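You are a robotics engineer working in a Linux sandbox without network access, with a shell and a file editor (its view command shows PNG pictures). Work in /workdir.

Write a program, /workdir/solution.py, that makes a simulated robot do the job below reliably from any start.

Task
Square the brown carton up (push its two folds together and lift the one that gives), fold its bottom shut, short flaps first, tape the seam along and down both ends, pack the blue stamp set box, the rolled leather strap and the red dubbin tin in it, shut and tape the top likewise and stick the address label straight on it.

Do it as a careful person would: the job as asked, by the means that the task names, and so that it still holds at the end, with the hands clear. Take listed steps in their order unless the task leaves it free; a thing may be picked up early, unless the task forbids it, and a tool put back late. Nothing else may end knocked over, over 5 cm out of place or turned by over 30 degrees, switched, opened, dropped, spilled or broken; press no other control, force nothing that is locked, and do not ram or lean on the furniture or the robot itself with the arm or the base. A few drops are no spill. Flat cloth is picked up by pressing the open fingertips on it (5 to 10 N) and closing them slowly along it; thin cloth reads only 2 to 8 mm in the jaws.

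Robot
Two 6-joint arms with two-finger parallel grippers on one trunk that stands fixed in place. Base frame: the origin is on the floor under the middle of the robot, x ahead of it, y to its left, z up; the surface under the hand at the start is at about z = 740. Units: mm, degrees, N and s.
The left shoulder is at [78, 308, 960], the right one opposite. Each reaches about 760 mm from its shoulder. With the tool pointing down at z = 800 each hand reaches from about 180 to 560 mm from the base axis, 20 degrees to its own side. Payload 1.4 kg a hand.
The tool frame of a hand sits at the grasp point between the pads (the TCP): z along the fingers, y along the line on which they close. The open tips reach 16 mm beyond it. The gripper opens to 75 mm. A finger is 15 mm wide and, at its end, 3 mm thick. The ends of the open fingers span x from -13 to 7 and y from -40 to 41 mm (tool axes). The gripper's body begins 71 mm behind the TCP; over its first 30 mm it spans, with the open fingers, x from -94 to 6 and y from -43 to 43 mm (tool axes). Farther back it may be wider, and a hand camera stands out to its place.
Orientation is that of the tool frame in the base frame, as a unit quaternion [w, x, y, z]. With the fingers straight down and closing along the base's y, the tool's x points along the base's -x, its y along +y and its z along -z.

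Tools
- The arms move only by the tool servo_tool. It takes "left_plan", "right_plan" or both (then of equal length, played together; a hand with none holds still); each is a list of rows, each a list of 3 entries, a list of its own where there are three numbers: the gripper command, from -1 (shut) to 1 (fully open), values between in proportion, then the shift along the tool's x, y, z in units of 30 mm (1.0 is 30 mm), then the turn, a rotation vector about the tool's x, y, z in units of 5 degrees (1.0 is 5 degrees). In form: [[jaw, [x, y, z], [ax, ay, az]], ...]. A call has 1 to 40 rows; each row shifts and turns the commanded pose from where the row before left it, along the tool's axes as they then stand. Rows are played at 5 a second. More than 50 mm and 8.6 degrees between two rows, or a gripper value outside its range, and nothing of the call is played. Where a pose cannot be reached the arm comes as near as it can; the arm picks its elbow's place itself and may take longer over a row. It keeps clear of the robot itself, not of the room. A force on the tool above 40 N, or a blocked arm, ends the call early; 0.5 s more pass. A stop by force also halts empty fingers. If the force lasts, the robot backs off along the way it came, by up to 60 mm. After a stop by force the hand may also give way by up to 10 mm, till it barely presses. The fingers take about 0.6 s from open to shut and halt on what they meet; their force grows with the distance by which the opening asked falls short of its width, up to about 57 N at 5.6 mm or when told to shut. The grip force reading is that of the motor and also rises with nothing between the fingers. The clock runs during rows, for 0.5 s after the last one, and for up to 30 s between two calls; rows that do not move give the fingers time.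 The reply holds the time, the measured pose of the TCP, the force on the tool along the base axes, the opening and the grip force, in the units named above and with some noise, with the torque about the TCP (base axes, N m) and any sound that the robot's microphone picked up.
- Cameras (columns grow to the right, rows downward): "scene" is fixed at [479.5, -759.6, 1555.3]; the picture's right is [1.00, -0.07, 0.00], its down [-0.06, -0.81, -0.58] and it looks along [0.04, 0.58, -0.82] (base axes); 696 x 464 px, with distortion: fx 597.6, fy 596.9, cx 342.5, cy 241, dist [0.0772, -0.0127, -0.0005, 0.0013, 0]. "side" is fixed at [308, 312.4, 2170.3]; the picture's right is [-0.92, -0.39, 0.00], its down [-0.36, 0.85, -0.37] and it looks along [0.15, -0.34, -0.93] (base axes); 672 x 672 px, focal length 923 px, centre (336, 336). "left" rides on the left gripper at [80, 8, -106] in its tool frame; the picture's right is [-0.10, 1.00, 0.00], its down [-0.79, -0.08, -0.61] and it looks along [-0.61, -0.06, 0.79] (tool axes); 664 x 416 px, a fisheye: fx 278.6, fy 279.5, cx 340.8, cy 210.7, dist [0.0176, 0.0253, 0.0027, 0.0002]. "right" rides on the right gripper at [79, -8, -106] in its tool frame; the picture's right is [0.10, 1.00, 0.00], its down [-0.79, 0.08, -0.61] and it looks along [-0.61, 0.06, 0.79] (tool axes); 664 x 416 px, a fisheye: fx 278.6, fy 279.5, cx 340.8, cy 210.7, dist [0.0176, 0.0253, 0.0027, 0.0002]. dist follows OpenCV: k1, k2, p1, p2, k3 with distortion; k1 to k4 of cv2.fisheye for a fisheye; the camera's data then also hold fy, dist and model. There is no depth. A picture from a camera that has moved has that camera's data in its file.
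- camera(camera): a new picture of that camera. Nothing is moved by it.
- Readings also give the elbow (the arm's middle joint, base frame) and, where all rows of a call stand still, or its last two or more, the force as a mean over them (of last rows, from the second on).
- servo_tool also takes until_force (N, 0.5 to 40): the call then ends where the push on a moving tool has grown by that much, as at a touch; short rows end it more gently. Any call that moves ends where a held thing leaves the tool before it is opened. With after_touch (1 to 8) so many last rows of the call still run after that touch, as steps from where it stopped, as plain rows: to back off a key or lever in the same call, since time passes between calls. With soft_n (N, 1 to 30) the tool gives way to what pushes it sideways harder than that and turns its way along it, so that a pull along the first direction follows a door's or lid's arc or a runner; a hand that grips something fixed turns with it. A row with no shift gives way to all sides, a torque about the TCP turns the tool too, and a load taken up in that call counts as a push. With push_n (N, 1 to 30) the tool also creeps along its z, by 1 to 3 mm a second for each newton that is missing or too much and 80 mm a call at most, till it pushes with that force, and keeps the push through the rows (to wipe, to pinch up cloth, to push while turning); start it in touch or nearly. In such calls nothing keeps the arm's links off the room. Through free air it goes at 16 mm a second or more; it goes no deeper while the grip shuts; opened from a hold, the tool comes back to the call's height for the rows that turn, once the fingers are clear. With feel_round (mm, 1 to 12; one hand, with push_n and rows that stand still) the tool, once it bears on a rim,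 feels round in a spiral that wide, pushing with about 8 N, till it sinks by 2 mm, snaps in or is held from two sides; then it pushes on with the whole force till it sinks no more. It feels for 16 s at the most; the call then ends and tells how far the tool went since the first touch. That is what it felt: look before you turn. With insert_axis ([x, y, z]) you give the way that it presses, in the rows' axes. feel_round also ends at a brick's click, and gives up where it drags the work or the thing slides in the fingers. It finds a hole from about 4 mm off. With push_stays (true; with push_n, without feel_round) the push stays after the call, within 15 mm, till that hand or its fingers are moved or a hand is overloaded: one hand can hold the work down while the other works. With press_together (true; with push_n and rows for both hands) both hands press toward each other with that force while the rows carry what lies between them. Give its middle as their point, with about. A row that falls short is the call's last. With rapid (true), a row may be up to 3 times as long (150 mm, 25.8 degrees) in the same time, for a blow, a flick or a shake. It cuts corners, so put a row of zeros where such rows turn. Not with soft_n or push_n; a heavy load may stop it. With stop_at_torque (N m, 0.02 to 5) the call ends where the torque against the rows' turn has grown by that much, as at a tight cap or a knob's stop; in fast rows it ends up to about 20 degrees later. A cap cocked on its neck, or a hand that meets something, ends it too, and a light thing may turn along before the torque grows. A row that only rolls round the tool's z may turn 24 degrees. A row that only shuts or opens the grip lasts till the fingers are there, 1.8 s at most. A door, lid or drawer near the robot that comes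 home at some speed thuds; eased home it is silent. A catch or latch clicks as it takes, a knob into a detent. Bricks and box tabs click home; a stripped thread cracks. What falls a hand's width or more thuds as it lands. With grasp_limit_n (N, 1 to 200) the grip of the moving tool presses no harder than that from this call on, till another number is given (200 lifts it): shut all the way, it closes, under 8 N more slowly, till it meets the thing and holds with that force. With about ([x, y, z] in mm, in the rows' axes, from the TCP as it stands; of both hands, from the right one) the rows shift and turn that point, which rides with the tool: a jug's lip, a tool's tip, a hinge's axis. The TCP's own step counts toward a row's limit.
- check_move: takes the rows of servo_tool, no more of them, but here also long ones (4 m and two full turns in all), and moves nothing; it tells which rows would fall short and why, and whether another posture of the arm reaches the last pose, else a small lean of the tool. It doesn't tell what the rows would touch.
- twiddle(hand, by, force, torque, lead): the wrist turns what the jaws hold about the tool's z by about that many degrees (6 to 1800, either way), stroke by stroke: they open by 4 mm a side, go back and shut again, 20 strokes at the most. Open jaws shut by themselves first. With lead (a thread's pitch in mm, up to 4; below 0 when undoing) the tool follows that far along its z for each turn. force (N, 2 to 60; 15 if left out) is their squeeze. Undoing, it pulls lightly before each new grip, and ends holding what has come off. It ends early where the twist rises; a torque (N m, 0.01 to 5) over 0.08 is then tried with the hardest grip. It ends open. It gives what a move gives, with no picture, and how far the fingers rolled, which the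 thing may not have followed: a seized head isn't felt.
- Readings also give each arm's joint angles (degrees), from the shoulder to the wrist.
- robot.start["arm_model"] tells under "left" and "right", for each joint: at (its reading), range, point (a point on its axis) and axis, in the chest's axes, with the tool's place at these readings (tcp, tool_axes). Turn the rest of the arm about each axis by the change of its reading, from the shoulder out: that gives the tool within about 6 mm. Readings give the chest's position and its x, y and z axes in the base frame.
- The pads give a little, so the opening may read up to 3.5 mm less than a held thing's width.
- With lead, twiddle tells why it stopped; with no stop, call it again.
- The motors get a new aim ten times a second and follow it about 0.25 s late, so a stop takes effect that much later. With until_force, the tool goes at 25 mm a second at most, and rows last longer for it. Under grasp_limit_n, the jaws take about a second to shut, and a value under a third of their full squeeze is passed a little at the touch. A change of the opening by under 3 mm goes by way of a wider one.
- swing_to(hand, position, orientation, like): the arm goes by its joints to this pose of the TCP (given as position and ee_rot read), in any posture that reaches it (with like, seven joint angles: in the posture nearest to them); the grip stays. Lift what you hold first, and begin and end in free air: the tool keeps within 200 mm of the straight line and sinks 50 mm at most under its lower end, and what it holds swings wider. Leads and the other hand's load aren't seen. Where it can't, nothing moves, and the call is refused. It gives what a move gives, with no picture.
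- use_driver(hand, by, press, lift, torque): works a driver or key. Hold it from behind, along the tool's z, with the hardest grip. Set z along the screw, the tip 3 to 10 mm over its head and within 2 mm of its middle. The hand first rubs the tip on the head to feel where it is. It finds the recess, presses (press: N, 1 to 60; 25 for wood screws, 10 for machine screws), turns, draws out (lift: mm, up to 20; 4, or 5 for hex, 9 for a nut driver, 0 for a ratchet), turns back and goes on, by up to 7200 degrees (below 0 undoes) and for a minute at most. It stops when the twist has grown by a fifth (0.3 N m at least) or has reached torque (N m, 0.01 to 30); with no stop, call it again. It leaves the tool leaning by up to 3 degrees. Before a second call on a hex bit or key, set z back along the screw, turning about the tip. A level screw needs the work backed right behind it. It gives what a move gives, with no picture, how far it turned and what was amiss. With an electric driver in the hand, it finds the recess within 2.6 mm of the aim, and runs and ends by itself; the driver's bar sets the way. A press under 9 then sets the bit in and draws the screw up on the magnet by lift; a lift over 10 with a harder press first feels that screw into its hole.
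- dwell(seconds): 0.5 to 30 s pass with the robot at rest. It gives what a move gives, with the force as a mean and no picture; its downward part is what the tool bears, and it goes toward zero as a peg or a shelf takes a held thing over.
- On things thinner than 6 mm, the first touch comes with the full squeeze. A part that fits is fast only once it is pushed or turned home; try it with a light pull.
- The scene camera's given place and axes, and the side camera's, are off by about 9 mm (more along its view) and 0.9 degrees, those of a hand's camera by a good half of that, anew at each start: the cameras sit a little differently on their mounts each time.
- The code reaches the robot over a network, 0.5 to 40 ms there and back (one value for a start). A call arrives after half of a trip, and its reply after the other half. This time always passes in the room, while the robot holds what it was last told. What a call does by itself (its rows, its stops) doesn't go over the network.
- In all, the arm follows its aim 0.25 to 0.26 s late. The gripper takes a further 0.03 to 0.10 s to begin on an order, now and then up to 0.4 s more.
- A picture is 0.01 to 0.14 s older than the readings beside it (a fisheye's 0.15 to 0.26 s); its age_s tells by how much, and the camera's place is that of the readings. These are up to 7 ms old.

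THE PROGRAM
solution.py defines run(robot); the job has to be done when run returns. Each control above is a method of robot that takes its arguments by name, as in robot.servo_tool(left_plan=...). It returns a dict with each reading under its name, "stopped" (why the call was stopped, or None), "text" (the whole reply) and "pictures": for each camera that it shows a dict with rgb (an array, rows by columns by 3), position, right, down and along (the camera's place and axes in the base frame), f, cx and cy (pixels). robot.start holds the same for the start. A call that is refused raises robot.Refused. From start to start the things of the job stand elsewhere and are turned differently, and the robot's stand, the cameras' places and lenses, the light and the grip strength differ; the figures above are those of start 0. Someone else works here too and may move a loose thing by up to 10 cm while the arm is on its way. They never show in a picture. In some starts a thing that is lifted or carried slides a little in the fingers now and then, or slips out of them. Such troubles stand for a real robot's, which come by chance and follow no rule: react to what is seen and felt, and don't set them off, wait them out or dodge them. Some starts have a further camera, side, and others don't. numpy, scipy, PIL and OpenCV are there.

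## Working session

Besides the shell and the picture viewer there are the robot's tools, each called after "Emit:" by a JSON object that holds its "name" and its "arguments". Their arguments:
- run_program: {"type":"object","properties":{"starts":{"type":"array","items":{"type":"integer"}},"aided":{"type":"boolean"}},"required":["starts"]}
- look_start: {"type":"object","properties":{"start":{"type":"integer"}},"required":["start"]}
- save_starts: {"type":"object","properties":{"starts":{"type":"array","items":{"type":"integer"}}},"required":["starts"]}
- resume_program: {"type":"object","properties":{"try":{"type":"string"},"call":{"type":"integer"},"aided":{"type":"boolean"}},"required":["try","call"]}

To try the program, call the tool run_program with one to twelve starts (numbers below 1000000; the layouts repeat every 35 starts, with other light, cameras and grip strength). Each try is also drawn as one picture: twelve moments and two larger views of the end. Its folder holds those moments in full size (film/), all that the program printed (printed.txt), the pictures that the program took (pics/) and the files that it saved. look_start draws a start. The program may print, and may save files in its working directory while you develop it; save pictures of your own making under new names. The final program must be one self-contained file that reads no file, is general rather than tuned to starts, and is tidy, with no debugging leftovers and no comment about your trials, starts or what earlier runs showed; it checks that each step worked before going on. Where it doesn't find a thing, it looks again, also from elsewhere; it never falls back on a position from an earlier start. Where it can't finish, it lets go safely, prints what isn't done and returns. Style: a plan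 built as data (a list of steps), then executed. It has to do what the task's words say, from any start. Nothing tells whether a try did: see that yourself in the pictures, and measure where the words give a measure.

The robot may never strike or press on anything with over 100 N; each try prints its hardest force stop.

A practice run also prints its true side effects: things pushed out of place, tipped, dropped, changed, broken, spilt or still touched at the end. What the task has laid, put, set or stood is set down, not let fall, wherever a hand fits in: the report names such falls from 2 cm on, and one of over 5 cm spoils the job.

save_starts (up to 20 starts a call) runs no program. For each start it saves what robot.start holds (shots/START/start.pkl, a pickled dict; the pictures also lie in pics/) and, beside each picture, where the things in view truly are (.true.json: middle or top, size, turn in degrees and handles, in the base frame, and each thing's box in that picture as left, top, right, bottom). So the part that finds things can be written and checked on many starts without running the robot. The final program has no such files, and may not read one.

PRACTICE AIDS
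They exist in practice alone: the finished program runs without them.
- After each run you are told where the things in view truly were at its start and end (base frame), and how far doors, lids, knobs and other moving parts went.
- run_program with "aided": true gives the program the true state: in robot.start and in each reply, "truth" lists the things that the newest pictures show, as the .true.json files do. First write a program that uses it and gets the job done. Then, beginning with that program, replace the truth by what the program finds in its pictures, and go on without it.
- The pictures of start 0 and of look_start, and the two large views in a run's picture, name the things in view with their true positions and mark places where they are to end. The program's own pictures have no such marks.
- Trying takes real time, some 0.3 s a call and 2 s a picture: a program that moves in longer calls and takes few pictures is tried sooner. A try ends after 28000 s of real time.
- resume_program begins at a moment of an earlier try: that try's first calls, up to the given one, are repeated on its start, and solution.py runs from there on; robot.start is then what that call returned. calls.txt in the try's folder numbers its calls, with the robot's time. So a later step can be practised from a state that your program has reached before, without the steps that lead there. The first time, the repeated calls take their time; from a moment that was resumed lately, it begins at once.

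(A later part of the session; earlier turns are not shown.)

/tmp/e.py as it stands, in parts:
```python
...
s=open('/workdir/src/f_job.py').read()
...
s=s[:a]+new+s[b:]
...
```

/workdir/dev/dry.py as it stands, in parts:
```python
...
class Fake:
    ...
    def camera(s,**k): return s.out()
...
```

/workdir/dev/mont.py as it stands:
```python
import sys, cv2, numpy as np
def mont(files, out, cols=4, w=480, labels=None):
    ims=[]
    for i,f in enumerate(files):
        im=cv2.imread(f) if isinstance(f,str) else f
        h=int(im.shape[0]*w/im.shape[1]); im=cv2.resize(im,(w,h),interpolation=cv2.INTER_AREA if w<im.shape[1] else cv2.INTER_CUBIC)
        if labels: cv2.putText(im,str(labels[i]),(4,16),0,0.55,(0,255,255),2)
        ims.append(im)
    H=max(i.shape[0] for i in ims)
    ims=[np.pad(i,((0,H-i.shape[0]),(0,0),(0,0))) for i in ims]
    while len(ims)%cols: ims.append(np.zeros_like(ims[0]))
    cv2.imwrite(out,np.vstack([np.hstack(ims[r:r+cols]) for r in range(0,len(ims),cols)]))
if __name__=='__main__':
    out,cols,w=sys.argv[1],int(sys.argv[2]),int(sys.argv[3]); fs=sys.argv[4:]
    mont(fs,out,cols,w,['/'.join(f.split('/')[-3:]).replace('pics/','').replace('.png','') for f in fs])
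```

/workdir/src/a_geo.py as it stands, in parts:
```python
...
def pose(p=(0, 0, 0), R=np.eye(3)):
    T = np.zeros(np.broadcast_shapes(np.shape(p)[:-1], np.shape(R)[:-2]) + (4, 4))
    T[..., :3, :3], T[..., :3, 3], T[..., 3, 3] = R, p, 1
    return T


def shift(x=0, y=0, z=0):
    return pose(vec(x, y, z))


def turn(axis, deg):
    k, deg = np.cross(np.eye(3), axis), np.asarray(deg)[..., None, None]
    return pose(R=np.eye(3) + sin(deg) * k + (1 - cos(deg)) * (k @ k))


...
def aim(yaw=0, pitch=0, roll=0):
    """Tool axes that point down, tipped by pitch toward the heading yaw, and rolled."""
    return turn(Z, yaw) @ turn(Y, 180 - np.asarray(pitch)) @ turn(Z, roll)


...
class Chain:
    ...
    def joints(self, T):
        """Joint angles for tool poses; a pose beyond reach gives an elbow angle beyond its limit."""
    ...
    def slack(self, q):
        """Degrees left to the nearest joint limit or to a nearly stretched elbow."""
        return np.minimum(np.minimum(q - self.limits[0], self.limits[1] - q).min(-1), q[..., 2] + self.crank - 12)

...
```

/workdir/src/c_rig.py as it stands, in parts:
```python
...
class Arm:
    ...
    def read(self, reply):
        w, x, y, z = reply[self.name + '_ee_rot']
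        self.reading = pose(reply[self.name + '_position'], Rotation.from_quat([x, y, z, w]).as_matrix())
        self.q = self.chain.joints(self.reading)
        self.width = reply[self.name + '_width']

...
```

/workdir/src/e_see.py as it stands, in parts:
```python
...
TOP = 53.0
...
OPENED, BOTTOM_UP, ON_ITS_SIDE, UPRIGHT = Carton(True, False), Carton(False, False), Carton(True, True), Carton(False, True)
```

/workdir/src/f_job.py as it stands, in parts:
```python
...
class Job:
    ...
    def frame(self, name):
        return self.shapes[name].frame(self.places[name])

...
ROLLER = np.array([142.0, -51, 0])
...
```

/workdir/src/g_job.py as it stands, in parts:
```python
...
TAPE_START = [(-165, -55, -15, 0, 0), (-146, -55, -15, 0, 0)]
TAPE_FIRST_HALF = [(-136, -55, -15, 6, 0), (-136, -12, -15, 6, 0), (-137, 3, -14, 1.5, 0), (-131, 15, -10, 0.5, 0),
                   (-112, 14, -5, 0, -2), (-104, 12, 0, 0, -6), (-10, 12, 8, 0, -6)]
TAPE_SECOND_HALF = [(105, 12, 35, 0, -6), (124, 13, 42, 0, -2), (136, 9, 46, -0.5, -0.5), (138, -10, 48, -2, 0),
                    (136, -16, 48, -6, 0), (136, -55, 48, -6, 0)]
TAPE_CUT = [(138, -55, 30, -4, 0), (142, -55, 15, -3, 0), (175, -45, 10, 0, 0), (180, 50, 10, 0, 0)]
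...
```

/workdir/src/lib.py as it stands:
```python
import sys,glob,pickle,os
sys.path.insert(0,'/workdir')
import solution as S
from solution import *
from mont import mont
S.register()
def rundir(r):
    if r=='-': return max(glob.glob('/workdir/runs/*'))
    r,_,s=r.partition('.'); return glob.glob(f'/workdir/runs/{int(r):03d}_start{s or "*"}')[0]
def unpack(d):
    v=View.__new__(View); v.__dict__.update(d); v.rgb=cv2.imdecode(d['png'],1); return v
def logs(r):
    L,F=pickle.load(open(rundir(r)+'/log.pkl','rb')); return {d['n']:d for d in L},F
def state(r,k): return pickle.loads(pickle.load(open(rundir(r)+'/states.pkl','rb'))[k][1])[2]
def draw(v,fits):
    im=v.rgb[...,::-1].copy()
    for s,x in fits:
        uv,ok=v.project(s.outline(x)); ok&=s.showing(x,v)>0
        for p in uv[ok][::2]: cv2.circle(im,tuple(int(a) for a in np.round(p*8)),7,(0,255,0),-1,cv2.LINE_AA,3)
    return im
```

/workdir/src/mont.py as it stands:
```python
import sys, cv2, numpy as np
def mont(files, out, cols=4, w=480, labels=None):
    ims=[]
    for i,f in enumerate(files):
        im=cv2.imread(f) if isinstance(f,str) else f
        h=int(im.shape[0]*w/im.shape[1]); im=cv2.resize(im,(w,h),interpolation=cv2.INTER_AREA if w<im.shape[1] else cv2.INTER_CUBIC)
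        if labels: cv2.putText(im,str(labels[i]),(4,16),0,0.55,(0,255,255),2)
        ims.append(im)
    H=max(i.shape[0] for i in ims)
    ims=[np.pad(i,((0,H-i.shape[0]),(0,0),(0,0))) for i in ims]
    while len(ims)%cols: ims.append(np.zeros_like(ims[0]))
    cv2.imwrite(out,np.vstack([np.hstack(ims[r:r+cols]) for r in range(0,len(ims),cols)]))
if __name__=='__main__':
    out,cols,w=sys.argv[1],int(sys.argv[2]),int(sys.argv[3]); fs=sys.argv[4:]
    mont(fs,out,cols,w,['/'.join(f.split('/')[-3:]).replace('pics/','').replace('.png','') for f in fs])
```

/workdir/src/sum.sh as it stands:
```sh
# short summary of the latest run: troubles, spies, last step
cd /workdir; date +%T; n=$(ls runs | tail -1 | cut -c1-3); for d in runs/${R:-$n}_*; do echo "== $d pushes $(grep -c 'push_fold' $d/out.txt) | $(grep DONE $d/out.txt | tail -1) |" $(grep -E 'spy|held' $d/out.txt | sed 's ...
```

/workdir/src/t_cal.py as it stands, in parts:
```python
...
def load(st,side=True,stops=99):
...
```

Emit:
{"name": "run_program", "arguments": {"starts": [32,17,5,20], "aided": true}}

```text
start 32: the program ran to its end; ended at 872 s after 635 calls; force stops 1, the hardest at 48 N; side effects: none; picture: runs/066_start32/film.png
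truly, at the start (base frame, mm): brown carton middle [382.0, -183.0, 742.0], turned -93.0 degrees; blue stamp set box middle [377.0, 51.0, 762.0], turned -91.0 degrees; brown carton inside top [338.0, -181.0, 828.0], turned -93.0 degrees; rolled leather strap middle [290.0, 96.0, 760.0], turned -91.0 degrees; red dubbin tin middle [288.0, 10.0, 764.0], turned -91.0 degrees; address label middle [504.0, 73.0, 815.0], turned -98.0 degrees; prize tray middle [331.0, 52.0, 746.0], turned -91.0 degrees; brown carton left bottom flap middle [294.0, -144.0, 749.0], turned to 0.0 degrees (shut 90.0, open 0.0); brown carton front bottom flap middle [288.0, -179.0, 742.0], turned to 0.0 degrees (shut 90.0, open 0.0); brown carton left wall middle [384.0, -148.0, 749.0], turned to 2.0 degrees (shut 90.0, open 0.0); brown carton back bottom flap middle [281.0, -349.0, 752.0], turned to 0.0 degrees (shut 90.0, open 0.0); label feeder middle [530.0, 69.0, 777.0], turned -98.0 degrees; brown carton back wall middle [374.0, -353.0, 752.0], turned to 178.0 degrees (shut 90.0, open 0.0); brown carton left top flap middle [474.0, -152.0, 749.0], turned to 0.0 degrees (shut 90.0, open 0.0); brown carton right bottom flap middle [283.0, -384.0, 745.0], turned to -0.0 degrees (shut 90.0, open 0.0); brown carton front top flap middle [476.0, -187.0, 742.0], turned to 0.0 degrees (shut 90.0, open 0.0)
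truly, at the end (base frame, mm): brown carton middle [572.0, -207.0, 792.0], turned -46.0 degrees; rolled leather strap middle [504.0, -316.0, 762.0], turned 126.0 degrees; red dubbin tin middle [455.0, -267.0, 767.0], turned 142.0 degrees; address label middle [504.0, 73.0, 815.0], turned -98.0 degrees; brown carton back top flap middle [473.0, -305.0, 869.0], turned to 52.4 degrees (shut 90.0, open 0.0); brown carton back wall middle [448.0, -328.0, 792.0], turned to 90.6 degrees (shut 90.0, open 0.0); red tape gun middle [418.0, -558.0, 769.0], turned 41.0 degrees; brown carton left top flap middle [456.0, -211.0, 841.0], turned to 87.9 degrees (shut 90.0, open 0.0); brown carton right top flap middle [564.0, -325.0, 841.0], turned to 87.9 degrees (shut 90.0, open 0.0); brown carton back bottom flap middle [479.0, -299.0, 742.0], turned to 90.0 degrees (shut 90.0, open 0.0); brown carton front top flap middle [548.0, -231.0, 870.0], turned to 52.2 degrees (shut 90.0, open 0.0); brown carton left wall middle [426.0, -180.0, 792.0], turned to 89.4 degrees (shut 90.0, open 0.0); brown carton right wall middle [594.0, -356.0, 792.0], turned to 89.4 degrees (shut 90.0, open 0.0); brown carton right bottom flap middle [564.0, -325.0, 745.0], turned to 89.7 degrees (shut 90.0, open 0.0); prize tray middle [331.0, 52.0, 746.0], turned -91.0 degrees; label feeder middle [530.0, 69.0, 777.0], turned -98.0 degrees
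truly, parts that move: brown carton left bottom flap turns from 90 (shut) to 0 (open) degrees: 0 at the start, 0 to 92.7 on the way, 89.7 at the end; brown carton front bottom flap turns from 90 (shut) to 0 (open) degrees: 0 at the start, 0 to 90.3 on the way, 90 at the end; brown carton left wall turns from 90 (shut) to 0 (open) degrees: 2 at the start, 2 to 135 on the way, 89.4 at the end; brown carton back bottom flap turns from 90 (shut) to 0 (open) degrees: 0 at the start, 0 to 90.3 on the way, 90 at the end; brown carton back wall turns from 90 (shut) to 0 (open) degrees: 178 at the start, 45 to 178 on the way, 90.6 at the end; brown carton left top flap turns from 90 (shut) to 0 (open) degrees: 0 at the start, 0 to 91.9 on the way, 87.9 at the end; brown carton right bottom flap turns from 90 (shut) to 0 (open) degrees: -0 at the start, -0.1 to 102.7 on the way, 89.7 at the end; brown carton front top flap turns from 90 (shut) to 0 (open) degrees: 0 at the start, -6.3 to 90.3 on the way, 52.2 at the end

start 17: the program ran to its end; ended at 1166 s after 758 calls; force stops 1, the hardest at 40 N; side effects: none; picture: runs/066_start17/film.png
truly, at the start (base frame, mm): brown carton middle [433.0, -236.0, 742.0], turned -89.0 degrees; blue stamp set box middle [411.0, 14.0, 762.0], turned -84.0 degrees; brown carton inside top [388.0, -237.0, 828.0], turned -89.0 degrees; rolled leather strap middle [319.0, 48.0, 760.0], turned -84.0 degrees; red dubbin tin middle [327.0, -37.0, 764.0], turned -84.0 degrees; address label middle [552.0, 23.0, 815.0], turned -88.0 degrees; brown carton front bottom flap middle [339.0, -238.0, 742.0], turned to 0.0 degrees (shut 90.0, open 0.0); brown carton left bottom flap middle [342.0, -203.0, 749.0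], turned to 0.0 degrees (shut 90.0, open 0.0); brown carton back bottom flap middle [343.0, -408.0, 752.0], turned to 0.0 degrees (shut 90.0, open 0.0); brown carton left wall middle [432.0, -201.0, 749.0], turned to 2.0 degrees (shut 90.0, open 0.0); brown carton back wall middle [437.0, -406.0, 752.0], turned to 178.0 degrees (shut 90.0, open 0.0); brown carton left top flap middle [522.0, -198.0, 749.0], turned to 0.0 degrees (shut 90.0, open 0.0); brown carton front top flap middle [526.0, -233.0, 742.0], turned to 0.0 degrees (shut 90.0, open 0.0); brown carton back top flap middle [531.0, -403.0, 752.0], turned to 0.0 degrees (shut 90.0, open 0.0); prize tray middle [365.0, 10.0, 746.0], turned -84.0 degrees; red tape gun middle [489.0, -616.0, 769.0], turned 23.0 degrees
truly, at the end (base frame, mm): brown carton middle [567.0, -239.0, 792.0], turned -52.0 degrees; address label middle [552.0, 23.0, 815.0], turned -88.0 degrees; brown carton back wall middle [430.0, -345.0, 792.0], turned to 90.2 degrees (shut 90.0, open 0.0); brown carton back top flap middle [464.0, -319.0, 844.0], turned to 89.1 degrees (shut 90.0, open 0.0); red tape gun middle [398.0, -566.0, 769.0], turned 43.0 degrees; brown carton left top flap middle [450.0, -230.0, 839.0], turned to 89.9 degrees (shut 90.0, open 0.0); brown carton right top flap middle [546.0, -354.0, 839.0], turned to 89.9 degrees (shut 90.0, open 0.0); brown carton back bottom flap middle [464.0, -319.0, 742.0], turned to 90.0 degrees (shut 90.0, open 0.0); brown carton front top flap middle [532.0, -265.0, 843.0], turned to 90.2 degrees (shut 90.0, open 0.0); brown carton left wall middle [423.0, -196.0, 792.0], turned to 89.8 degrees (shut 90.0, open 0.0); brown carton right wall middle [573.0, -389.0, 792.0],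 turned to 89.8 degrees (shut 90.0, open 0.0)
truly, parts that move: brown carton front bottom flap turns from 90 (shut) to 0 (open) degrees: 0 at the start, 0 to 90.3 on the way, 90 at the end; brown carton left bottom flap turns from 90 (shut) to 0 (open) degrees: 0 at the start, 0 to 92.1 on the way, 89.7 at the end; brown carton back bottom flap turns from 90 (shut) to 0 (open) degrees: 0 at the start, 0 to 90.3 on the way, 90 at the end; brown carton left wall turns from 90 (shut) to 0 (open) degrees: 2 at the start, 2 to 135 on the way, 89.8 at the end; brown carton back wall turns from 90 (shut) to 0 (open) degrees: 178 at the start, 45 to 178 on the way, 90.2 at the end; brown carton left top flap turns from 90 (shut) to 0 (open) degrees: 0 at the start, 0 to 91.2 on the way, 89.9 at the end; brown carton front top flap turns from 90 (shut) to 0 (open) degrees: 0 at the start, -8.4 to 90.3 on the way, 90.2 at the end; brown carton back top flap turns from 90 (shut) to 0 (open) degrees: 0 at the start, -2.5 to 90.3 on the way, 89.1 at the end

start 5: the program ran to its end; ended at 1040 s after 684 calls; force stops 0; side effects: none; picture: runs/066_start5/film.png
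truly, at the start (base frame, mm): brown carton middle [424.0, -45.0, 742.0], turned -90.0 degrees; blue stamp set box middle [412.0, 210.0, 762.0], turned -89.0 degrees; brown carton inside top [379.0, -45.0, 828.0], turned -90.0 degrees; rolled leather strap middle [323.0, 250.0, 760.0], turned -89.0 degrees; red dubbin tin middle [325.0, 164.0, 764.0], turned -89.0 degrees; address label middle [570.0, 238.0, 815.0], turned -117.0 degrees; brown carton left bottom flap middle [333.0, -10.0, 749.0], turned to 0.0 degrees (shut 90.0, open 0.0); prize tray middle [366.0, 208.0, 746.0], turned -89.0 degrees; brown carton front bottom flap middle [330.0, -45.0, 742.0], turned to 0.0 degrees (shut 90.0, open 0.0); brown carton left wall middle [423.0, -10.0, 749.0], turned to 2.0 degrees (shut 90.0, open 0.0); brown carton back bottom flap middle [331.0, -215.0, 752.0], turned to 0.0 degrees (shut 90.0, open 0.0); brown carton right bottom flap middle [335.0, -250.0, 745.0], turned to -0.0 degrees (shut 90.0, open 0.0); label feeder middle [593.0, 226.0, 777.0], turned -117.0 degrees; brown carton back wall middle [425.0, -215.0, 752.0], turned to 178.0 degrees (shut 90.0, open 0.0); brown carton left top flap middle [513.0, -9.0, 749.0], turned to 0.0 degrees (shut 90.0, open 0.0); brown carton front top flap middle [517.0, -44.0, 742.0], turned to 0.0 degrees (shut 90.0, open 0.0)
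truly, at the end (base frame, mm): brown carton middle [486.0, -124.0, 792.0], turned -47.0 degrees; address label middle [457.0, -157.0, 845.0], turned -137.0 degrees; brown carton back wall middle [359.0, -243.0, 792.0], turned to 90.5 degrees (shut 90.0, open 0.0); brown carton back top flap middle [390.0, -214.0, 843.0], turned to 89.6 degrees (shut 90.0, open 0.0); red tape gun middle [455.0, -445.0, 769.0], turned -8.0 degrees; brown carton right top flap middle [475.0, -242.0, 839.0], turned to 90.0 degrees (shut 90.0, open 0.0); prize tray middle [366.0, 208.0, 746.0], turned -89.0 degrees; brown carton right wall middle [504.0, -273.0, 792.0], turned to 89.5 degrees (shut 90.0, open 0.0); brown carton left top flap middle [369.0, -125.0, 839.0], turned to 90.0 degrees (shut 90.0, open 0.0); brown carton front top flap middle [454.0, -154.0, 843.0], turned to 90.3 degrees (shut 90.0, open 0.0); brown carton left wall middle [340.0, -94.0, 792.0], turned to 89.5 degrees (shut 90.0, open 0.0); label feeder middle [593.0, 226.0, 777.0], turned -117.0 degrees
truly, parts that move: brown carton left bottom flap turns from 90 (shut) to 0 (open) degrees: 0 at the start, 0 to 91.4 on the way, 89.7 at the end; brown carton front bottom flap turns from 90 (shut) to 0 (open) degrees: 0 at the start, 0 to 90.3 on the way, 90 at the end; brown carton left wall turns from 90 (shut) to 0 (open) degrees: 2 at the start, 2 to 135 on the way, 89.5 at the end; brown carton back bottom flap turns from 90 (shut) to 0 (open) degrees: 0 at the start, 0 to 90.3 on the way, 90 at the end; brown carton right bottom flap turns from 90 (shut) to 0 (open) degrees: -0 at the start, -0 to 103.4 on the way, 89.7 at the end; brown carton back wall turns from 90 (shut) to 0 (open) degrees: 178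 at the start, 45 to 178 on the way, 90.5 at the end; brown carton left top flap turns from 90 (shut) to 0 (open) degrees: 0 at the start, 0 to 92.3 on the way, 90 at the end; brown carton front top flap turns from 90 (shut) to 0 (open) degrees: 0 at the start, -7 to 90.3 on the way, 90.3 at the end

start 20: the program ran to its end; ended at 1169 s after 764 calls; force stops 0; side effects: none; picture: runs/066_start20/film.png
truly, at the start (base frame, mm): brown carton middle [478.0, -173.0, 742.0], turned -80.0 degrees; blue stamp set box middle [479.0, 75.0, 762.0], turned -90.0 degrees; brown carton inside top [434.0, -180.0, 828.0], turned -80.0 degrees; rolled leather strap middle [391.0, 118.0, 760.0], turned -90.0 degrees; red dubbin tin middle [391.0, 32.0, 764.0], turned -90.0 degrees; address label middle [625.0, 37.0, 815.0], turned -89.0 degrees; brown carton left bottom flap middle [384.0, -153.0, 749.0], turned to 0.0 degrees (shut 90.0, open 0.0); brown carton front bottom flap middle [386.0, -189.0, 742.0], turned to 0.0 degrees (shut 90.0, open 0.0); brown carton left wall middle [472.0, -138.0, 749.0], turned to 2.0 degrees (shut 90.0, open 0.0); brown carton back bottom flap middle [415.0, -356.0, 752.0], turned to 0.0 degrees (shut 90.0, open 0.0); brown carton back wall middle [508.0, -340.0, 752.0], turned to 178.0 degrees (shut 90.0, open 0.0); brown carton left top flap middle [561.0, -122.0, 749.0], turned to 0.0 degrees (shut 90.0, open 0.0); brown carton front top flap middle [571.0, -156.0, 742.0], turned to 0.0 degrees (shut 90.0, open 0.0); brown carton back top flap middle [600.0, -324.0, 752.0], turned to 0.0 degrees (shut 90.0, open 0.0); prize tray middle [433.0, 75.0, 746.0], turned -90.0 degrees
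truly, at the end (base frame, mm): brown carton middle [557.0, -237.0, 792.0], turned -52.0 degrees; address label middle [625.0, 37.0, 815.0], turned -89.0 degrees; brown carton back wall middle [421.0, -345.0, 792.0], turned to 90.2 degrees (shut 90.0, open 0.0); brown carton back top flap middle [455.0, -319.0, 843.0], turned to 89.9 degrees (shut 90.0, open 0.0); red tape gun middle [397.0, -569.0, 769.0], turned 43.0 degrees; brown carton right top flap middle [538.0, -353.0, 839.0], turned to 90.0 degrees (shut 90.0, open 0.0); brown carton left top flap middle [440.0, -230.0, 839.0], turned to 90.0 degrees (shut 90.0, open 0.0); brown carton back bottom flap middle [455.0, -319.0, 742.0], turned to 90.0 degrees (shut 90.0, open 0.0); brown carton front top flap middle [523.0, -264.0, 843.0], turned to 90.3 degrees (shut 90.0, open 0.0); brown carton left wall middle [413.0, -196.0, 792.0], turned to 89.8 degrees (shut 90.0, open 0.0); prize tray middle [433.0, 75.0, 746.0], turned -90.0 degrees
truly, parts that move: brown carton left bottom flap turns from 90 (shut) to 0 (open) degrees: 0 at the start, 0 to 94.5 on the way, 89.7 at the end; brown carton front bottom flap turns from 90 (shut) to 0 (open) degrees: 0 at the start, 0 to 90.3 on the way, 90 at the end; brown carton left wall turns from 90 (shut) to 0 (open) degrees: 2 at the start, 2 to 135 on the way, 89.8 at the end; brown carton back bottom flap turns from 90 (shut) to 0 (open) degrees: 0 at the start, 0 to 90.3 on the way, 90 at the end; brown carton back wall turns from 90 (shut) to 0 (open) degrees: 178 at the start, 45 to 178 on the way, 90.2 at the end; brown carton left top flap turns from 90 (shut) to 0 (open) degrees: 0 at the start, -1.5 to 93.9 on the way, 90 at the end; brown carton front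 top flap turns from 90 (shut) to 0 (open) degrees: 0 at the start, -6.5 to 90.3 on the way, 90.3 at the end; brown carton back top flap turns from 90 (shut) to 0 (open) degrees: 0 at the start, -3.8 to 90.3 on the way, 89.9 at the end
```

```bash
cd /workdir && sh src/sum.sh
```

```text
02:01:21
== runs/066_start17 pushes 4 | DONE 11 fold the top shut call 511 t=743 | [ 0.7 -0.5 0.6 0. -1.1 0. ]; tape 1,1,1,1,1,1 1,1,1,1,1,0; [-0.4 -0.9 0.4 0. -1.2 0. ]; tape 1,1,1,1,1,1 1,1,1,1,1,1; p 164; p 76; p 86; [-0.5 -1. 0.2 0. 0.2 0. ]; [ 0. -1.6 0.2 0. 0.8 0. ]; tape 1,1,1,1,1,1 1,1,1,1,1,0; [-1. -0.8 0.1 0. -0.4 0. ]; tape 1,1,1,1,1,1 1,1,1,1,1,0; [-1.8 -1.9 0.3 0. -2.1 0. ]; tape 1,1,1,1,1,1 1,1,1,1,1,0;
11:    59 STOP stopped in row 3 (left hand): the force on the tool passed its limit at 40 N (the readings are from after the stop); the commanded pose
13:Could not square the carton up: the move was stopped: stopped in row 3 (left hand): the force on the tool passed its limit at 40 N (the readings ar
115:Could not tape the bottom: the tape does not cover the seam and both ends.
274:Could not tape the top: the tape has not been laid to the end.
315:Could not tape the top: the tape does not cover the seam and both ends.
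352:Could not tape the top: the tape does not cover the seam and both ends.
389:Could not tape the top: the tape does not cover the seam and both ends.
397:Could not tape the top: the right hand cannot reach.
== runs/066_start20 pushes 2 | DONE 11 fold the top shut call 467 t=651 | [-0.9 -0.9 0.3 0. -1.1 0. ]; tape 1,1,1,1,1,1 1,1,1,1,1,1; p 154; p 80; p 84; 445 STOP stopped in row 2 (left hand): the thing left the tool; the commanded pose is now the measured one; 449 STOP stopped in row 1 (left hand): the thing left the tool; the commanded pose is now the measured one; [-1.3 -0.5 0.2 0. -1. 0. ]; tape 1,1,1,1,1,1 1,1,1,1,1,0; [-1.3 -0.6 0.1 0. 0. 0. ]; tape 1,1,1,1,1,1 1,1,1,1,1,0; [-0.5 -0.8 0.1 0. -0.4 0. ]; tape 1,1,1,1,1,1 1,1,1,1,1,0; [-0.5 -0.5 0.1 0. -0.7 0. ]; tape 1,1,1,1,1,1 1,1,1,1,1,0; [-1.4 -1. 0.3 0. -1.3 0. ]; tape 1,1,1,1,1,1 1,1,1,1,1,0;
212:    445 STOP stopped in row 2 (left hand): the held thing left the tool; the commanded pose is now the measured one
216:    449 STOP stopped in row 1 (left hand): the held thing left the tool; the commanded pose is now the measured one
265:Could not tape the top: the tape does not cover the seam and both ends.
302:Could not tape the top: the tape does not cover the seam and both ends.
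339:Could not tape the top: the tape does not cover the seam and both ends.
376:Could not tape the top: the tape does not cover the seam and both ends.
413:Could not tape the top: the tape does not cover the seam and both ends.
416:FAIL 759 Failed('gave up') ['require:25']
== runs/066_start32 pushes 4 | DONE 11 fold the top shut call 508 t=705 | [-0.5 0. 0.6 0. 1.6 0. ]; tape 1,1,1,1,1,1 1,1,1,1,1,1; p 165; p 59; p 83;
18:    67 STOP stopped in row 13 (left hand): the force on the tool passed its limit at 48 N (the readings are from after the stop); the commanded pos
20:Could not square the carton up: the move was stopped: stopped in row 13 (left hand): the force on the tool passed its limit at 48 N (the readings a
23:  see 80 carton 392,-293,7,76,-3,-1,2,-2 ev 24 NO | 411,-207,742 y-81 t0 lw=15
135:Could not lay the carton on its side: the carton is not in its place.
242:Could not tape the top: the right hand cannot reach.
253:Could not tape the top: the right hand cannot reach.
264:Could not tape the top: the right hand cannot reach.
275:Could not tape the top: the right hand cannot reach.
== runs/066_start5 pushes 2 | DONE 19 take the hands clear call 684 t=1040 | [2.3 0.7 0.1 0. 0.1 0. ]; tape 1,1,1,1,1,1 1,1,1,1,1,1; p 183; p 51; p 86; [-0.5 0.9 0.2 0. -1.1 0. ]; tape 1,1,1,1,1,1 1,1,1,1,1,0; [ 1. 1.5 -0.2 0. 1.2 -0. ]; tape 1,1,1,1,1,1 1,1,1,1,1,1; label 0.96 3,-1,1,0,0,0;
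227:  see 468 carton 496,-269,41,0,25,90,90,90 ev 37 NO | 559,-203,792 y-48 t90 ftf=21
270:Could not tape the top: the tape does not cover the seam and both ends.
```

```bash
cd /workdir && cat > src/tp.py <<'E'
import sys,re,glob
for d in sorted(glob.glob(f'/workdir/runs/{int(sys.argv[1]):03d}_start*')):
    L=open(d+'/out.txt').read().split('\n'); print(d[-8:])
    for i,l in enumerate(L):
        if 'spy tape' in l:
            j=max(k for k in range(i) if '  held' in L[k] and 'STOP' not in L[k]); P=[x for x in L[j:i] if ' press r' in x]; H={x.split()[0]:x for x in L[j:i] if 'heard' in x}
            a,b=map(int,sys.argv[2].split(':'))
            print(P[0].split()[0],l.split()[-1].replace(',',''),' | '.join(' '.join(x.split()[3:5])+('*' if x.split()[0] in H else '') for x in P[a:b]))
E
python3 src/tp.py 66 10:15
```

```text
_start17
223 111110 e-2,0,-1,0,0,0 F-1,0,-3 | e0,-1,7,-1,-1,0 F-1,2,0 | e1,-1,13,-1,-2,-1 F-3,5,2 | e5,2,44,-1,-9,0 F-7,8,14 | e10,-1,52,3,-10,-2 F-2,2,7
281 111111 e-1,-1,0,0,1,0 F0,0,-3 | e0,-2,8,-1,-1,-1 F0,1,0 | e2,-2,12,-1,-2,-1 F-4,4,1 | e0,-4,4,-1,-1,-1 F-3,4,-1 | e1,-3,6,1,-1,-2 F-4,4,-4*
573 111110 e-1,-1,-1,0,1,0 F0,-1,-2 | e2,-4,7,-1,-1,0 F-1,1,0 | e3,-3,13,0,-2,-1 F-4,4,0 | e8,4,45,2,-9,0 F-9,8,10 | e13,5,50,4,-10,0 F-3,4,4
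631 111110 e-1,-3,-1,0,1,0 F0,0,-2 | e3,-4,8,-1,-2,0 F-1,1,0 | e3,-2,14,0,-3,0 F-5,4,2 | e7,4,46,3,-10,1 F-8,7,10 | e13,4,50,5,-10,0 F-10,3,8
687 111110 e1,-3,-1,0,1,0 F0,0,-2 | e4,-5,7,-1,-2,0 F0,1,-1 | e3,-2,13,0,-3,0 F-5,4,1 | e8,4,45,3,-10,1 F-7,7,8 | e11,4,48,4,-10,0 F-7,4,5
_start20
201 111111 e0,-2,-1,0,1,0 F1,-1,-2 | e1,-2,7,0,-1,0 F-1,1,-1 | e2,-3,12,0,-2,-1 F-5,5,3 | e1,-5,3,-1,0,-1 F-4,4,-2 | e2,-3,4,0,-1,-1 F-3,4,-5*
487 111110 e0,-1,-4,-1,1,0 F0,-1,-1 | e3,0,7,-1,-2,-1 F-1,1,0 | e3,0,14,0,-3,-1 F-6,6,3 | e8,6,44,1,-10,1 F-8,8,12 | e12,5,51,4,-11,-1 F-5,4,6
546 111110 e1,0,-2,0,0,-1 F0,-1,-3 | e4,-1,7,-1,-2,-1 F-1,1,0 | e4,0,13,0,-3,-1 F-4,5,2 | e8,6,44,1,-9,0 F-7,7,12 | e14,6,51,4,-10,-1 F-3,4,4
605 111110 e1,-1,-4,-1,1,0 F0,0,-2 | e4,-1,7,-1,-2,-1 F-2,2,0 | e5,1,14,0,-3,-1 F-5,5,3 | e7,8,44,2,-10,1 F-8,8,12 | e12,7,51,4,-10,0 F-5,5,7
661 111110 e1,-1,-5,-1,1,0 F1,-1,-2 | e3,-2,7,-1,-2,-1 F-2,2,1 | e3,0,13,0,-3,0 F-6,5,3 | e6,5,44,2,-10,1 F-8,8,10 | e11,6,50,4,-11,-1 F-8,3,7
720 111110 e-1,-4,-2,-1,1,0 F-1,-1,-3 | e2,-4,7,-1,-2,-1 F-2,2,1 | e3,-4,14,0,-3,-1 F-5,6,2 | e6,5,46,3,-9,1 F-7,7,9 | e12,4,51,5,-10,0 F-7,3,6
_start32
237 111111 e3,2,7,1,1,-1 F1,0,-3 | e6,0,11,0,0,-2 F0,1,-2 | e6,0,15,0,-1,-2 F-3,5,0 | e3,0,8,0,0,-2 F-2,4,-2 | e4,-1,10,1,0,-2 F-3,3,-5*
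6_start5
198 111111 e1,0,-1,0,0,0 F1,0,-3 | e1,-1,3,0,-1,0 F0,2,-2 | e2,-3,0,-1,0,-1 F-2,4,-4 | e1,-4,1,-1,0,-1 F-4,6,-2 | e3,-3,4,1,-1,-1 F-2,3,-5*
496 111110 e0,1,-3,0,1,0 F0,0,-3 | e3,-2,7,0,-2,-1 F-1,-1,-1 | e9,-14,11,-4,-4,-4 F0,0,-2 | e13,-20,28,-9,-10,-5 F-1,0,5 | e20,-13,45,-3,-12,-4 F0,0,2
553 111111 e0,2,-1,0,1,0 F0,0,-3 | e2,2,3,0,-1,0 F-1,1,-2 | e3,2,8,1,-1,-1 F-5,4,0 | e1,-1,1,0,0,0 F-6,4,-2 | e2,2,6,1,0,-1 F-2,3,-6*
```

```bash
cd /workdir/src && cat > t7.py <<'E'
from lib import *
job=state('66.32',12); rig,left,right=job.rig,job.left,job.right
W=np.array(TAPE_START+TAPE_FIRST_HALF+TAPE_SECOND_HALF+TAPE_CUT,float)
def ease(x,y,yaw,sh,p):
    box=sh.frame(np.array([x,y,yaw])); grasp=shift(-42, -16.5, 0) @ aim(0, p, 180)
    gun = box @ shift(0, W[:,0], TOP + W[:,1]) @ turn(X, -W[:,2]) @ turn(Y, -90) @ turn(Z, 180) @ pose(-ROLLER)
    q=right.joints(gun@grasp); s=right.chain.slack(q); k=s.argmin(); j=np.minimum(q[k]-right.chain.limits[0],right.chain.limits[1]-q[k]).argmin()
    return '%4d@%02d/%d'%(s[k],k,j)
for sh in (UPRIGHT,BOTTOM_UP):
 for yaw in (20,28,36,44,50):
  print(yaw,' | '.join(' '.join(ease(x,y,yaw,sh,15) for x in (460,490,520)) for y in (-300,-270,-240,-210)))
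E
python3 t7.py; cd ..; sed -n 1,22p runs/066_start17/out.txt | cut -c1-150; sed -n 8,36p runs/066_start32/out.txt | cut -c1-150;  sed -n 125,140p runs/066_start32/out.txt | cut -c1-150
```

```text
20   22@16/2   26@00/4   28@00/4 |   25@16/2   28@00/4   30@00/4 |   29@16/2   31@00/4   33@00/4 |   32@00/4   34@00/4   36@00/4
28   15@15/2   19@14/2   23@14/2 |   19@15/2   23@15/2   25@00/4 |   23@16/2   26@00/4   28@00/4 |   27@16/2   29@00/4   30@00/4
36    5@14/2    8@14/2  -12@00/2 |   11@14/2   13@14/2   13@00/4 |   16@15/2   19@14/2   23@14/2 |   21@15/2   24@00/4   25@00/4
44  -12@00/2  -12@01/2  -12@02/2 |    1@14/2  -12@00/2  -12@01/2 |    6@14/2    9@14/2  -12@00/2 |   12@14/2   14@14/2    4@00/4
50  -12@02/2  -12@02/2  -12@02/2 |  -12@00/2  -12@02/2  -12@02/2 |    0@14/2  -12@00/2  -12@02/2 |    5@14/2  -12@00/2  -12@01/2
20   24@00/4   26@00/4   28@00/4 |   27@00/4   29@00/4   30@00/4 |   29@00/4   31@00/4   33@00/4 |   32@00/4   34@00/4   36@00/4
28   20@00/4   21@00/4    4@04/4 |   22@00/4   24@00/4   21@04/4 |   25@00/4   26@00/4   28@00/4 |   27@00/4   29@00/4   30@00/4
36    4@00/4  -12@00/2  -12@00/2 |   18@00/4    6@04/4  -12@00/2 |   20@00/4   21@04/4   -3@04/2 |   23@00/4   24@00/4   15@04/4
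44  -12@00/2  -12@00/2  -12@00/2 |  -12@00/2  -12@00/2  -12@00/2 |    5@00/4  -12@00/2  -12@00/2 |   19@00/4   -3@00/4  -12@00/2
50  -12@00/2  -12@00/2  -12@00/2 |  -12@00/2  -12@00/2  -12@00/2 |  -12@00/2  -12@00/2  -12@00/2 |  -12@00/2  -12@00/2  -12@00/2
  see 48 flat carton 439,-235,2 ev 68,66 
  see 48 tape gun 498,-614,23 ev 86,90 
  see 48 label 559,26,2 ev 95,99 
  see 48 tray 371,12,6 ev 68,74 
  see 48 stamp set box 416,17,7 ev 68,99 
  see 48 dubbin tin 333,-34,0 ev 86,82 
  see 48 leather strap 324,51,0 ev 98,97 
DONE 0 find the things call 49 t=77
  see 56 flat carton 437,-233,3 ev 59,79 
    57 push_fold l e1,2,1,1,-1,1 F-2,1,0 w0/43 r e-4,2,-2,1,1,0 F0,0,2 w19/0
    59 STOP stopped in row 3 (left hand): the force on the tool passed its limit at 40 N (the readings are from after the stop); the commanded pose is
    59 push_fold l e0,0,0,0,0,0 F-1,-1,0 w0/1 r e0,0,0,0,0,0 F1,-1,-1 w19/0
Could not square the carton up: the move was stopped: stopped in row 3 (left hand): the force on the tool passed its limit at 40 N (the readings are f
    61 withdraw r e-1,1,0,0,0,0 F1,-2,-1 w19/0
    64 withdraw l e0,1,-2,0,0,0 F0,0,-1 w0/0
  see 72 carton 442,-320,2,88,4,0,-2,0 ev 59  | 433,-236,742 y-89 t0
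  see 79 carton 442,-315,1,88,1,3,-4,5 ev 60  | 433,-236,742 y-89 t0
    80 push_fold l e-5,5,-4,1,2,1 F0,0,0 w0/46 r e-2,6,0,1,1,0 F0,1,1 w18/0
    82 push_fold l e2,0,0,-1,-1,0 F0,1,2 w0/46 r e2,-2,0,0,0,0 F-3,0,5 w18/0
    84 go l e-4,-1,-2,0,1,-1 F-4,5,6 w0/47 r e1,-1,1,-1,0,0 F2,-8,2 w18/0
    85 go l e-1,0,-2,0,1,0 F-1,19,13 w0/46 r e-1,3,-1,0,1,0 F1,-20,1 w17/0
    86 go l e2,3,-3,1,0,1 F-2,22,13 w0/45 r e-5,5,-1,1,1,0 F1,-21,1 w17/0
DONE 0 find the things call 49 t=77
  see 56 flat carton 372,-189,-3 ev 53,66 
    57 push_fold l e-3,3,-2,1,1,1 F0,0,2 w0/46 r e-2,2,0,0,0,1 F-1,1,0 w17/0
    59 push_fold l e2,-2,3,-1,0,0 F-2,2,4 w0/46 r e1,-1,1,0,-1,0 F-1,1,5 w17/0
    61 go l e-1,-3,0,0,0,-1 F-2,4,5 w0/46 r e0,-8,1,-2,0,-1 F-3,-11,13 w18/2
    62 go l e-3,-3,-1,0,0,-1 F-2,18,12 w0/46 r e-2,-5,-2,-2,2,0 F-2,-22,4 w16/0
    63 go l e-3,-2,-1,0,0,-1 F-2,20,15 w0/46 r e-3,-5,-2,-2,2,0 F-1,-25,1 w16/0
    64 go l e-3,-1,-1,0,1,-1 F-2,10,13 w0/46 r e0,-3,2,-1,0,-1 F-3,-10,2 w17/0
    65 go l e-1,0,-2,0,0,0 F0,8,11 w0/46 r e2,1,4,0,-1,0 F1,-10,7 w17/0
    66 go l e-1,0,-1,0,0,-1 F-3,8,9 w0/46 r e4,0,4,0,-1,0 F2,-6,6 w17/0
    67 STOP stopped in row 13 (left hand): the force on the tool passed its limit at 48 N (the readings are from after the stop); the commanded pose i
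    67 go l e0,0,0,0,0,0 F0,2,6 w0/46 r e0,0,0,0,0,0 F3,-2,2 w17/0
Could not square the carton up: the move was stopped: stopped in row 13 (left hand): the force on the tool passed its limit at 48 N (the readings are 
    69 withdraw r e-2,-1,-1,1,0,-1 F-1,0,-1 w18/0
    72 withdraw l e0,-2,1,-1,0,-1 F0,0,-2 w0/46
  see 80 carton 392,-293,7,76,-3,-1,2,-2 ev 24 NO | 411,-207,742 y-81 t0 lw=15
  see 80 carton 413,-288,9,75,-1,-1,1,3 ev 67  | 411,-207,742 y-81 t0 lw=15
  see 87 carton 413,-288,9,75,-1,0,-1,3 ev 70  | 411,-207,742 y-81 t0 lw=15
    88 push_fold l e-4,-1,-3,0,1,-1 F0,0,0 w0/41 r e-12,8,-2,2,1,0 F-1,1,6 w0/45
    90 push_fold l e0,-2,3,-1,0,0 F0,0,2 w0/41 r e2,1,0,0,0,0 F-1,1,3 w0/45
    92 go l e-1,4,-2,1,0,0 F-5,10,11 w0/41 r e-5,3,-4,0,1,-1 F3,-7,0 w0/45
    93 go l e-1,3,-2,1,0,0 F-6,21,13 w0/40 r e-7,3,0,-1,2,-1 F4,-23,5 w0/45
    94 go l e-2,3,-2,1,0,0 F-4,22,15 w0/40 r e-7,3,1,0,2,-1 F3,-24,6 w0/44
    95 go l e-1,3,-2,1,1,0 F-3,10,11 w0/40 r e-4,4,2,1,1,-1 F-2,-7,2 w0/45
    96 go l e-1,3,-2,1,1,0 F-2,10,12 w0/40 r e-5,6,1,1,1,-1 F2,-7,5 w0/45
    97 go l e-1,4,-2,1,1,0 F-2,9,12 w0/40 r e-4,8,0,2,1,-1 F3,-5,3 w0/45
    98 go l e-1,-1,-3,0,0,0 F1,-1,-2 w0/41 r e-6,11,-5,4,2,0 F0,0,2 w0/45
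    99 lean_over r e-5,10,-6,4,1,-1 F-2,-1,3 w0/46
    100 lean_over l e4,0,-2,-1,-1,-1 F2,-1,-1 w0/41
  see 279 carton 482,-252,35,2,92,89,92,91 ev 70  | 420,-295,876 y-55 t90 lw=87
  see 286 carton 481,-252,35,1,93,89,94,91 ev 60  | 420,-295,876 y-55 t90 lw=87
    289 carry_car l e-4,0,1,0,-1,-1 F-1,2,1 w74/0 r e-4,4,-3,1,1,-1 F4,-2,0 w75/0
    291 carry_car l e-1,2,1,1,0,1 F-4,5,1 w74/0 r e3,-4,1,0,-1,-1 F5,-4,2 w74/0
    292 carry_car l e1,5,1,1,0,2 F-9,17,0 w74/0 r e1,-1,1,0,-1,0 F5,-12,0 w73/0
    293 carry_car l e-14,-7,3,-2,1,-4 F-8,16,0 w75/3 r e0,3,-1,0,-1,-1 F3,-13,0 w74/0
    294 carry_car l e-18,-4,2,-1,3,-4 F-3,13,2 w75/2 r e1,8,6,2,-2,-1 F2,-15,8 w74/0
    295 carry_car l e-7,-2,-4,-1,1,-2 F0,1,0 w74/0 r e-3,5,3,2,-1,-1 F0,-1,2 w75/0
    296 carry_car l e-2,-3,-1,-1,0,-2 F3,-2,-1 w74/0 r e-5,5,-2,1,0,0 F-3,3,1 w75/0
  see 303 carton 452,-275,18,-2,-1,-1,0,2 ev 75 11  | 461,-269,915 y-72 t180 lw=87
Could not lay the carton on its side: the carton is not in its place.
    305 withdraw r e-4,4,0,1,0,-1 F0,0,-1 w75/0
    308 withdraw l e-2,3,3,-2,0,0 F-1,2,-2 w74/0
  see 316 carton 451,-275,18,-2,-1,0,-1,1 ev 69  | 461,-269,915 y-72 t180 lw=87
  see 323 carton 451,-275,18,-2,0,0,-2,0 ev 69  | 461,-269,915 y-72 t180 lw=87
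    326 carry_car l e-3,-3,2,-1,-1,-2 F-1,2,0 w74/0 r e-5,4,-3,1,1,-1 F3,-3,-1 w75/0
```

```bash
cd /workdir && cp solution.py /tmp/sol66.py && cat > solution.py <<'E'
def run(robot):
    print(robot.start['text'][:900])
    for c in ('scene','side','left','right'): robot.camera(camera=c)
E
sed -n 56,60p runs/066_start17/calls.txt | cut -c1-400
```

```text
56 82.4 s camera
57 84.4 s servo_tool
58 85.2 s servo_tool
59 86.7 s servo_tool
60 88.2 s dwell
```

Emit:
{"name": "resume_program", "arguments": {"try": "066_start17", "call": 59}}

```text
start 17: the program ran to its end; ended at 87 s after 4 calls; force stops 1, the hardest at 40 N; side effects: winner label is still touched; picture: runs/067_start17/film.png
truly, at the start (base frame, mm): brown carton middle [433.0, -236.0, 742.0], turned -89.0 degrees; blue stamp set box middle [411.0, 14.0, 762.0], turned -84.0 degrees; brown carton inside top [388.0, -237.0, 828.0], turned -89.0 degrees; rolled leather strap middle [319.0, 48.0, 760.0], turned -84.0 degrees; red dubbin tin middle [327.0, -37.0, 764.0], turned -84.0 degrees; address label middle [552.0, 23.0, 815.0], turned -88.0 degrees; brown carton front bottom flap middle [339.0, -238.0, 742.0], turned to 0.0 degrees (shut 90.0, open 0.0); brown carton left bottom flap middle [342.0, -203.0, 749.0], turned to 0.0 degrees (shut 90.0, open 0.0); brown carton back bottom flap middle [343.0, -408.0, 752.0], turned to 0.0 degrees (shut 90.0, open 0.0); brown carton left wall middle [432.0, -201.0, 749.0], turned to 2.0 degrees (shut 90.0, open 0.0); brown carton back wall middle [437.0, -406.0, 752.0], turned to 178.0 degrees (shut 90.0, open 0.0); brown carton left top flap middle [522.0, -198.0, 749.0], turned to 0.0 degrees (shut 90.0, open 0.0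); brown carton front top flap middle [526.0, -233.0, 742.0], turned to 0.0 degrees (shut 90.0, open 0.0); brown carton back top flap middle [531.0, -403.0, 752.0], turned to 0.0 degrees (shut 90.0, open 0.0); prize tray middle [365.0, 10.0, 746.0], turned -84.0 degrees; red tape gun middle [489.0, -616.0, 769.0], turned 23.0 degrees
truly, at the end (base frame, mm): brown carton middle [433.0, -236.0, 742.0], turned -89.0 degrees; blue stamp set box middle [411.0, 14.0, 762.0], turned -84.0 degrees; brown carton inside top [388.0, -237.0, 828.0], turned -89.0 degrees; rolled leather strap middle [319.0, 48.0, 760.0], turned -84.0 degrees; red dubbin tin middle [327.0, -37.0, 764.0], turned -84.0 degrees; address label middle [552.0, 23.0, 815.0], turned -88.0 degrees; red tape gun middle [489.0, -616.0, 769.0], turned 23.0 degrees; brown carton left wall middle [432.0, -201.0, 749.0], turned to 2.0 degrees (shut 90.0, open 0.0); brown carton right wall middle [438.0, -441.0, 745.0], turned to 2.0 degrees (shut 90.0, open 0.0); prize tray middle [365.0, 10.0, 746.0], turned -84.0 degrees; brown carton left bottom flap middle [342.0, -203.0, 749.0], turned to 0.0 degrees (shut 90.0, open 0.0); brown carton right bottom flap middle [348.0, -443.0, 745.0], turned to -0.0 degrees (shut 90.0, open 0.0); brown carton left top flap middle [522.0, -198.0, 749.0], turned to 0.0 degrees (shut 90.0, open 0.0); brown carton back wall middle [437.0, -406.0, 752.0], turned to 178.0 degrees (shut 90.0, open 0.0); brown carton front bottom flap middle [339.0, -238.0, 742.0], turned to 0.0 degrees (shut 90.0, open 0.0); brown carton back bottom flap middle [343.0, -408.0, 752.0], turned to 0.0 degrees (shut 90.0, open 0.0)
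truly, parts that move: brown carton front bottom flap turns from 90 (shut) to 0 (open) degrees: 0 at the start, 0 to 0 on the way, 0 at the end; brown carton left bottom flap turns from 90 (shut) to 0 (open) degrees: 0 at the start, 0 to 0 on the way, 0 at the end; brown carton back bottom flap turns from 90 (shut) to 0 (open) degrees: 0 at the start, 0 to 0 on the way, 0 at the end; brown carton left wall turns from 90 (shut) to 0 (open) degrees: 2 at the start, 2 to 2 on the way, 2 at the end; brown carton back wall turns from 90 (shut) to 0 (open) degrees: 178 at the start, 178 to 178 on the way, 178 at the end; brown carton left top flap turns from 90 (shut) to 0 (open) degrees: 0 at the start, 0 to 0 on the way, 0 at the end; brown carton front top flap turns from 90 (shut) to 0 (open) degrees: 0 at the start, 0 to 0 on the way, 0 at the end; brown carton back top flap turns from 90 (shut) to 0 (open) degrees: 0 at the start, 0 to 0 on the way, 0 at the end
time: 86.7
left_position: [426.6, -98.6, 770.2]
left_ee_rot: [0.105, -0.032, 0.941, -0.319]
left_ft_force: [-0.2, -1.0, 0.9]
left_moment: [0.1, -0.04, -0.06]
left_width: 0.0
left_gripper_force: 1.0
left_joint angles: [38.2, 53.1, 0.0, 87.4, 4.7, 70.6, 48.2]
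left_elbow: [242.4, 158.0, 1118.3]
right_position: [439.7, -545.3, 754.6]
right_ee_rot: [0.366, 0.172, 0.904, 0.136]
right_ft_force: [0.2, 0.1, 0.8]
right_moment: [0.01, -0.01, 0.01]
right_width: 18.4
right_gripper_force: 0.0
right_joint angles: [-44.2, 43.7, 0.0, 109.2, -4.4, 54.5, -12.3]
right_elbow: [204.2, -440.2, 1148.6]
left joints allow a turn about the tool's z of: [170.0, -70.0]
right joints allow a turn about the tool's z of: [130.0, -110.0]
chest position: [0.0, -0.1, 960.0]
chest axes: [[1.0, 0.0, 0.0001], [0.0, 1.0, 0.0], [-0.0001, 0.0, 1.0]]
stops so far: 1, the hardest at 40 N
stopped in row 3 (left hand): the force on
```

```bash
cd /workdir && cp /tmp/sol66.py solution.py && ls runs/067_start17/pics | tail -9; python3 - <<'E'
import cv2,glob,json,numpy as np
ims=[]
for c in ('scene','side','right'):
    f=sorted(glob.glob(f'runs/067_start17/pics/*_{c}.png'))[-1]; d=json.load(open(f[:-4]+'.json')); im=cv2.imread(f)
    p=np.array([490,-30,800])-d['position']; z=p@d['along']; u=d['cx']+d['f']*(p@d['right'])/z; v=d['cy']+d['f']*(p@d['down'])/z; r=d['f']*170/z
    M=np.array([[200/r,0,200-u*200/r],[0,200/r,200-v*200/r]]); ims.append(cv2.warpAffine(im,M,(400,400),flags=cv2.INTER_CUBIC))
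cv2.imwrite('v/a.png',np.hstack(ims))
E
sed -n 138,162p src/a_geo.py
```

```text
070_scene.json
070_scene.png
071_side.json
071_side.png
072_left.json
072_left.png
073_right.json
073_right.png

# -------------------------------------------------------------------------------------------------- arm model

FINGERTIP = np.array([-2.0, 0, 16])
BY_TIP = pose(-FINGERTIP)
FURNITURE = {'table': [block(np.eye(4), (150, -1000, 500), (1200, 1000, TABLE))],
             'shelf': [block(np.eye(4), (-300, -400, 800), (160, 400, 853))],
             'shoulders': [block(shift(y=y), (0, -60, 853), (122, 60, 1005)) for y in (300, -300)],
             'board': [block(shift(690, 0, TABLE) @ turn(Y, 20), (0, -550, 0), (200, -40, 320))]}
FINGER_BALLS = np.array([(x, side * y, z, r, side) for x, y, z, r in (
    (-2, 0, 10, 6), (-9, 1, -8, 10), (-8, 5, -32, 13), (-35, 5, -32, 13), (-9, 11, -60, 15), (-45, 11, -60, 15), (-83, 11, -60, 15))
    for side in (1, -1)], float)
PALM_BALLS = np.array([(x, y, -82, 18) for x in (-14, -44, -74) for y in (26, -26)]
                      + [(-44, 0, -125, 32), (80, 0, -115, 27), (30, 0, -105, 10)], float)


class Chain:
    """Kinematics of one arm, with joint angles counted from the posture in which the hand points straight ahead."""

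    def __init__(self, model, chest):
        joints, neutral = [0, 1, 3, 4, 5, 6], np.array([0, 0, 90, 0, 90, 0])
        T, points, axes = chest, [], []
        for j, angle in zip(joints, neutral):
            point, axis = np.array(model['point'][j], float), unit(np.array(model['axis'][j], float))
            points.append(apply(T, point))
```

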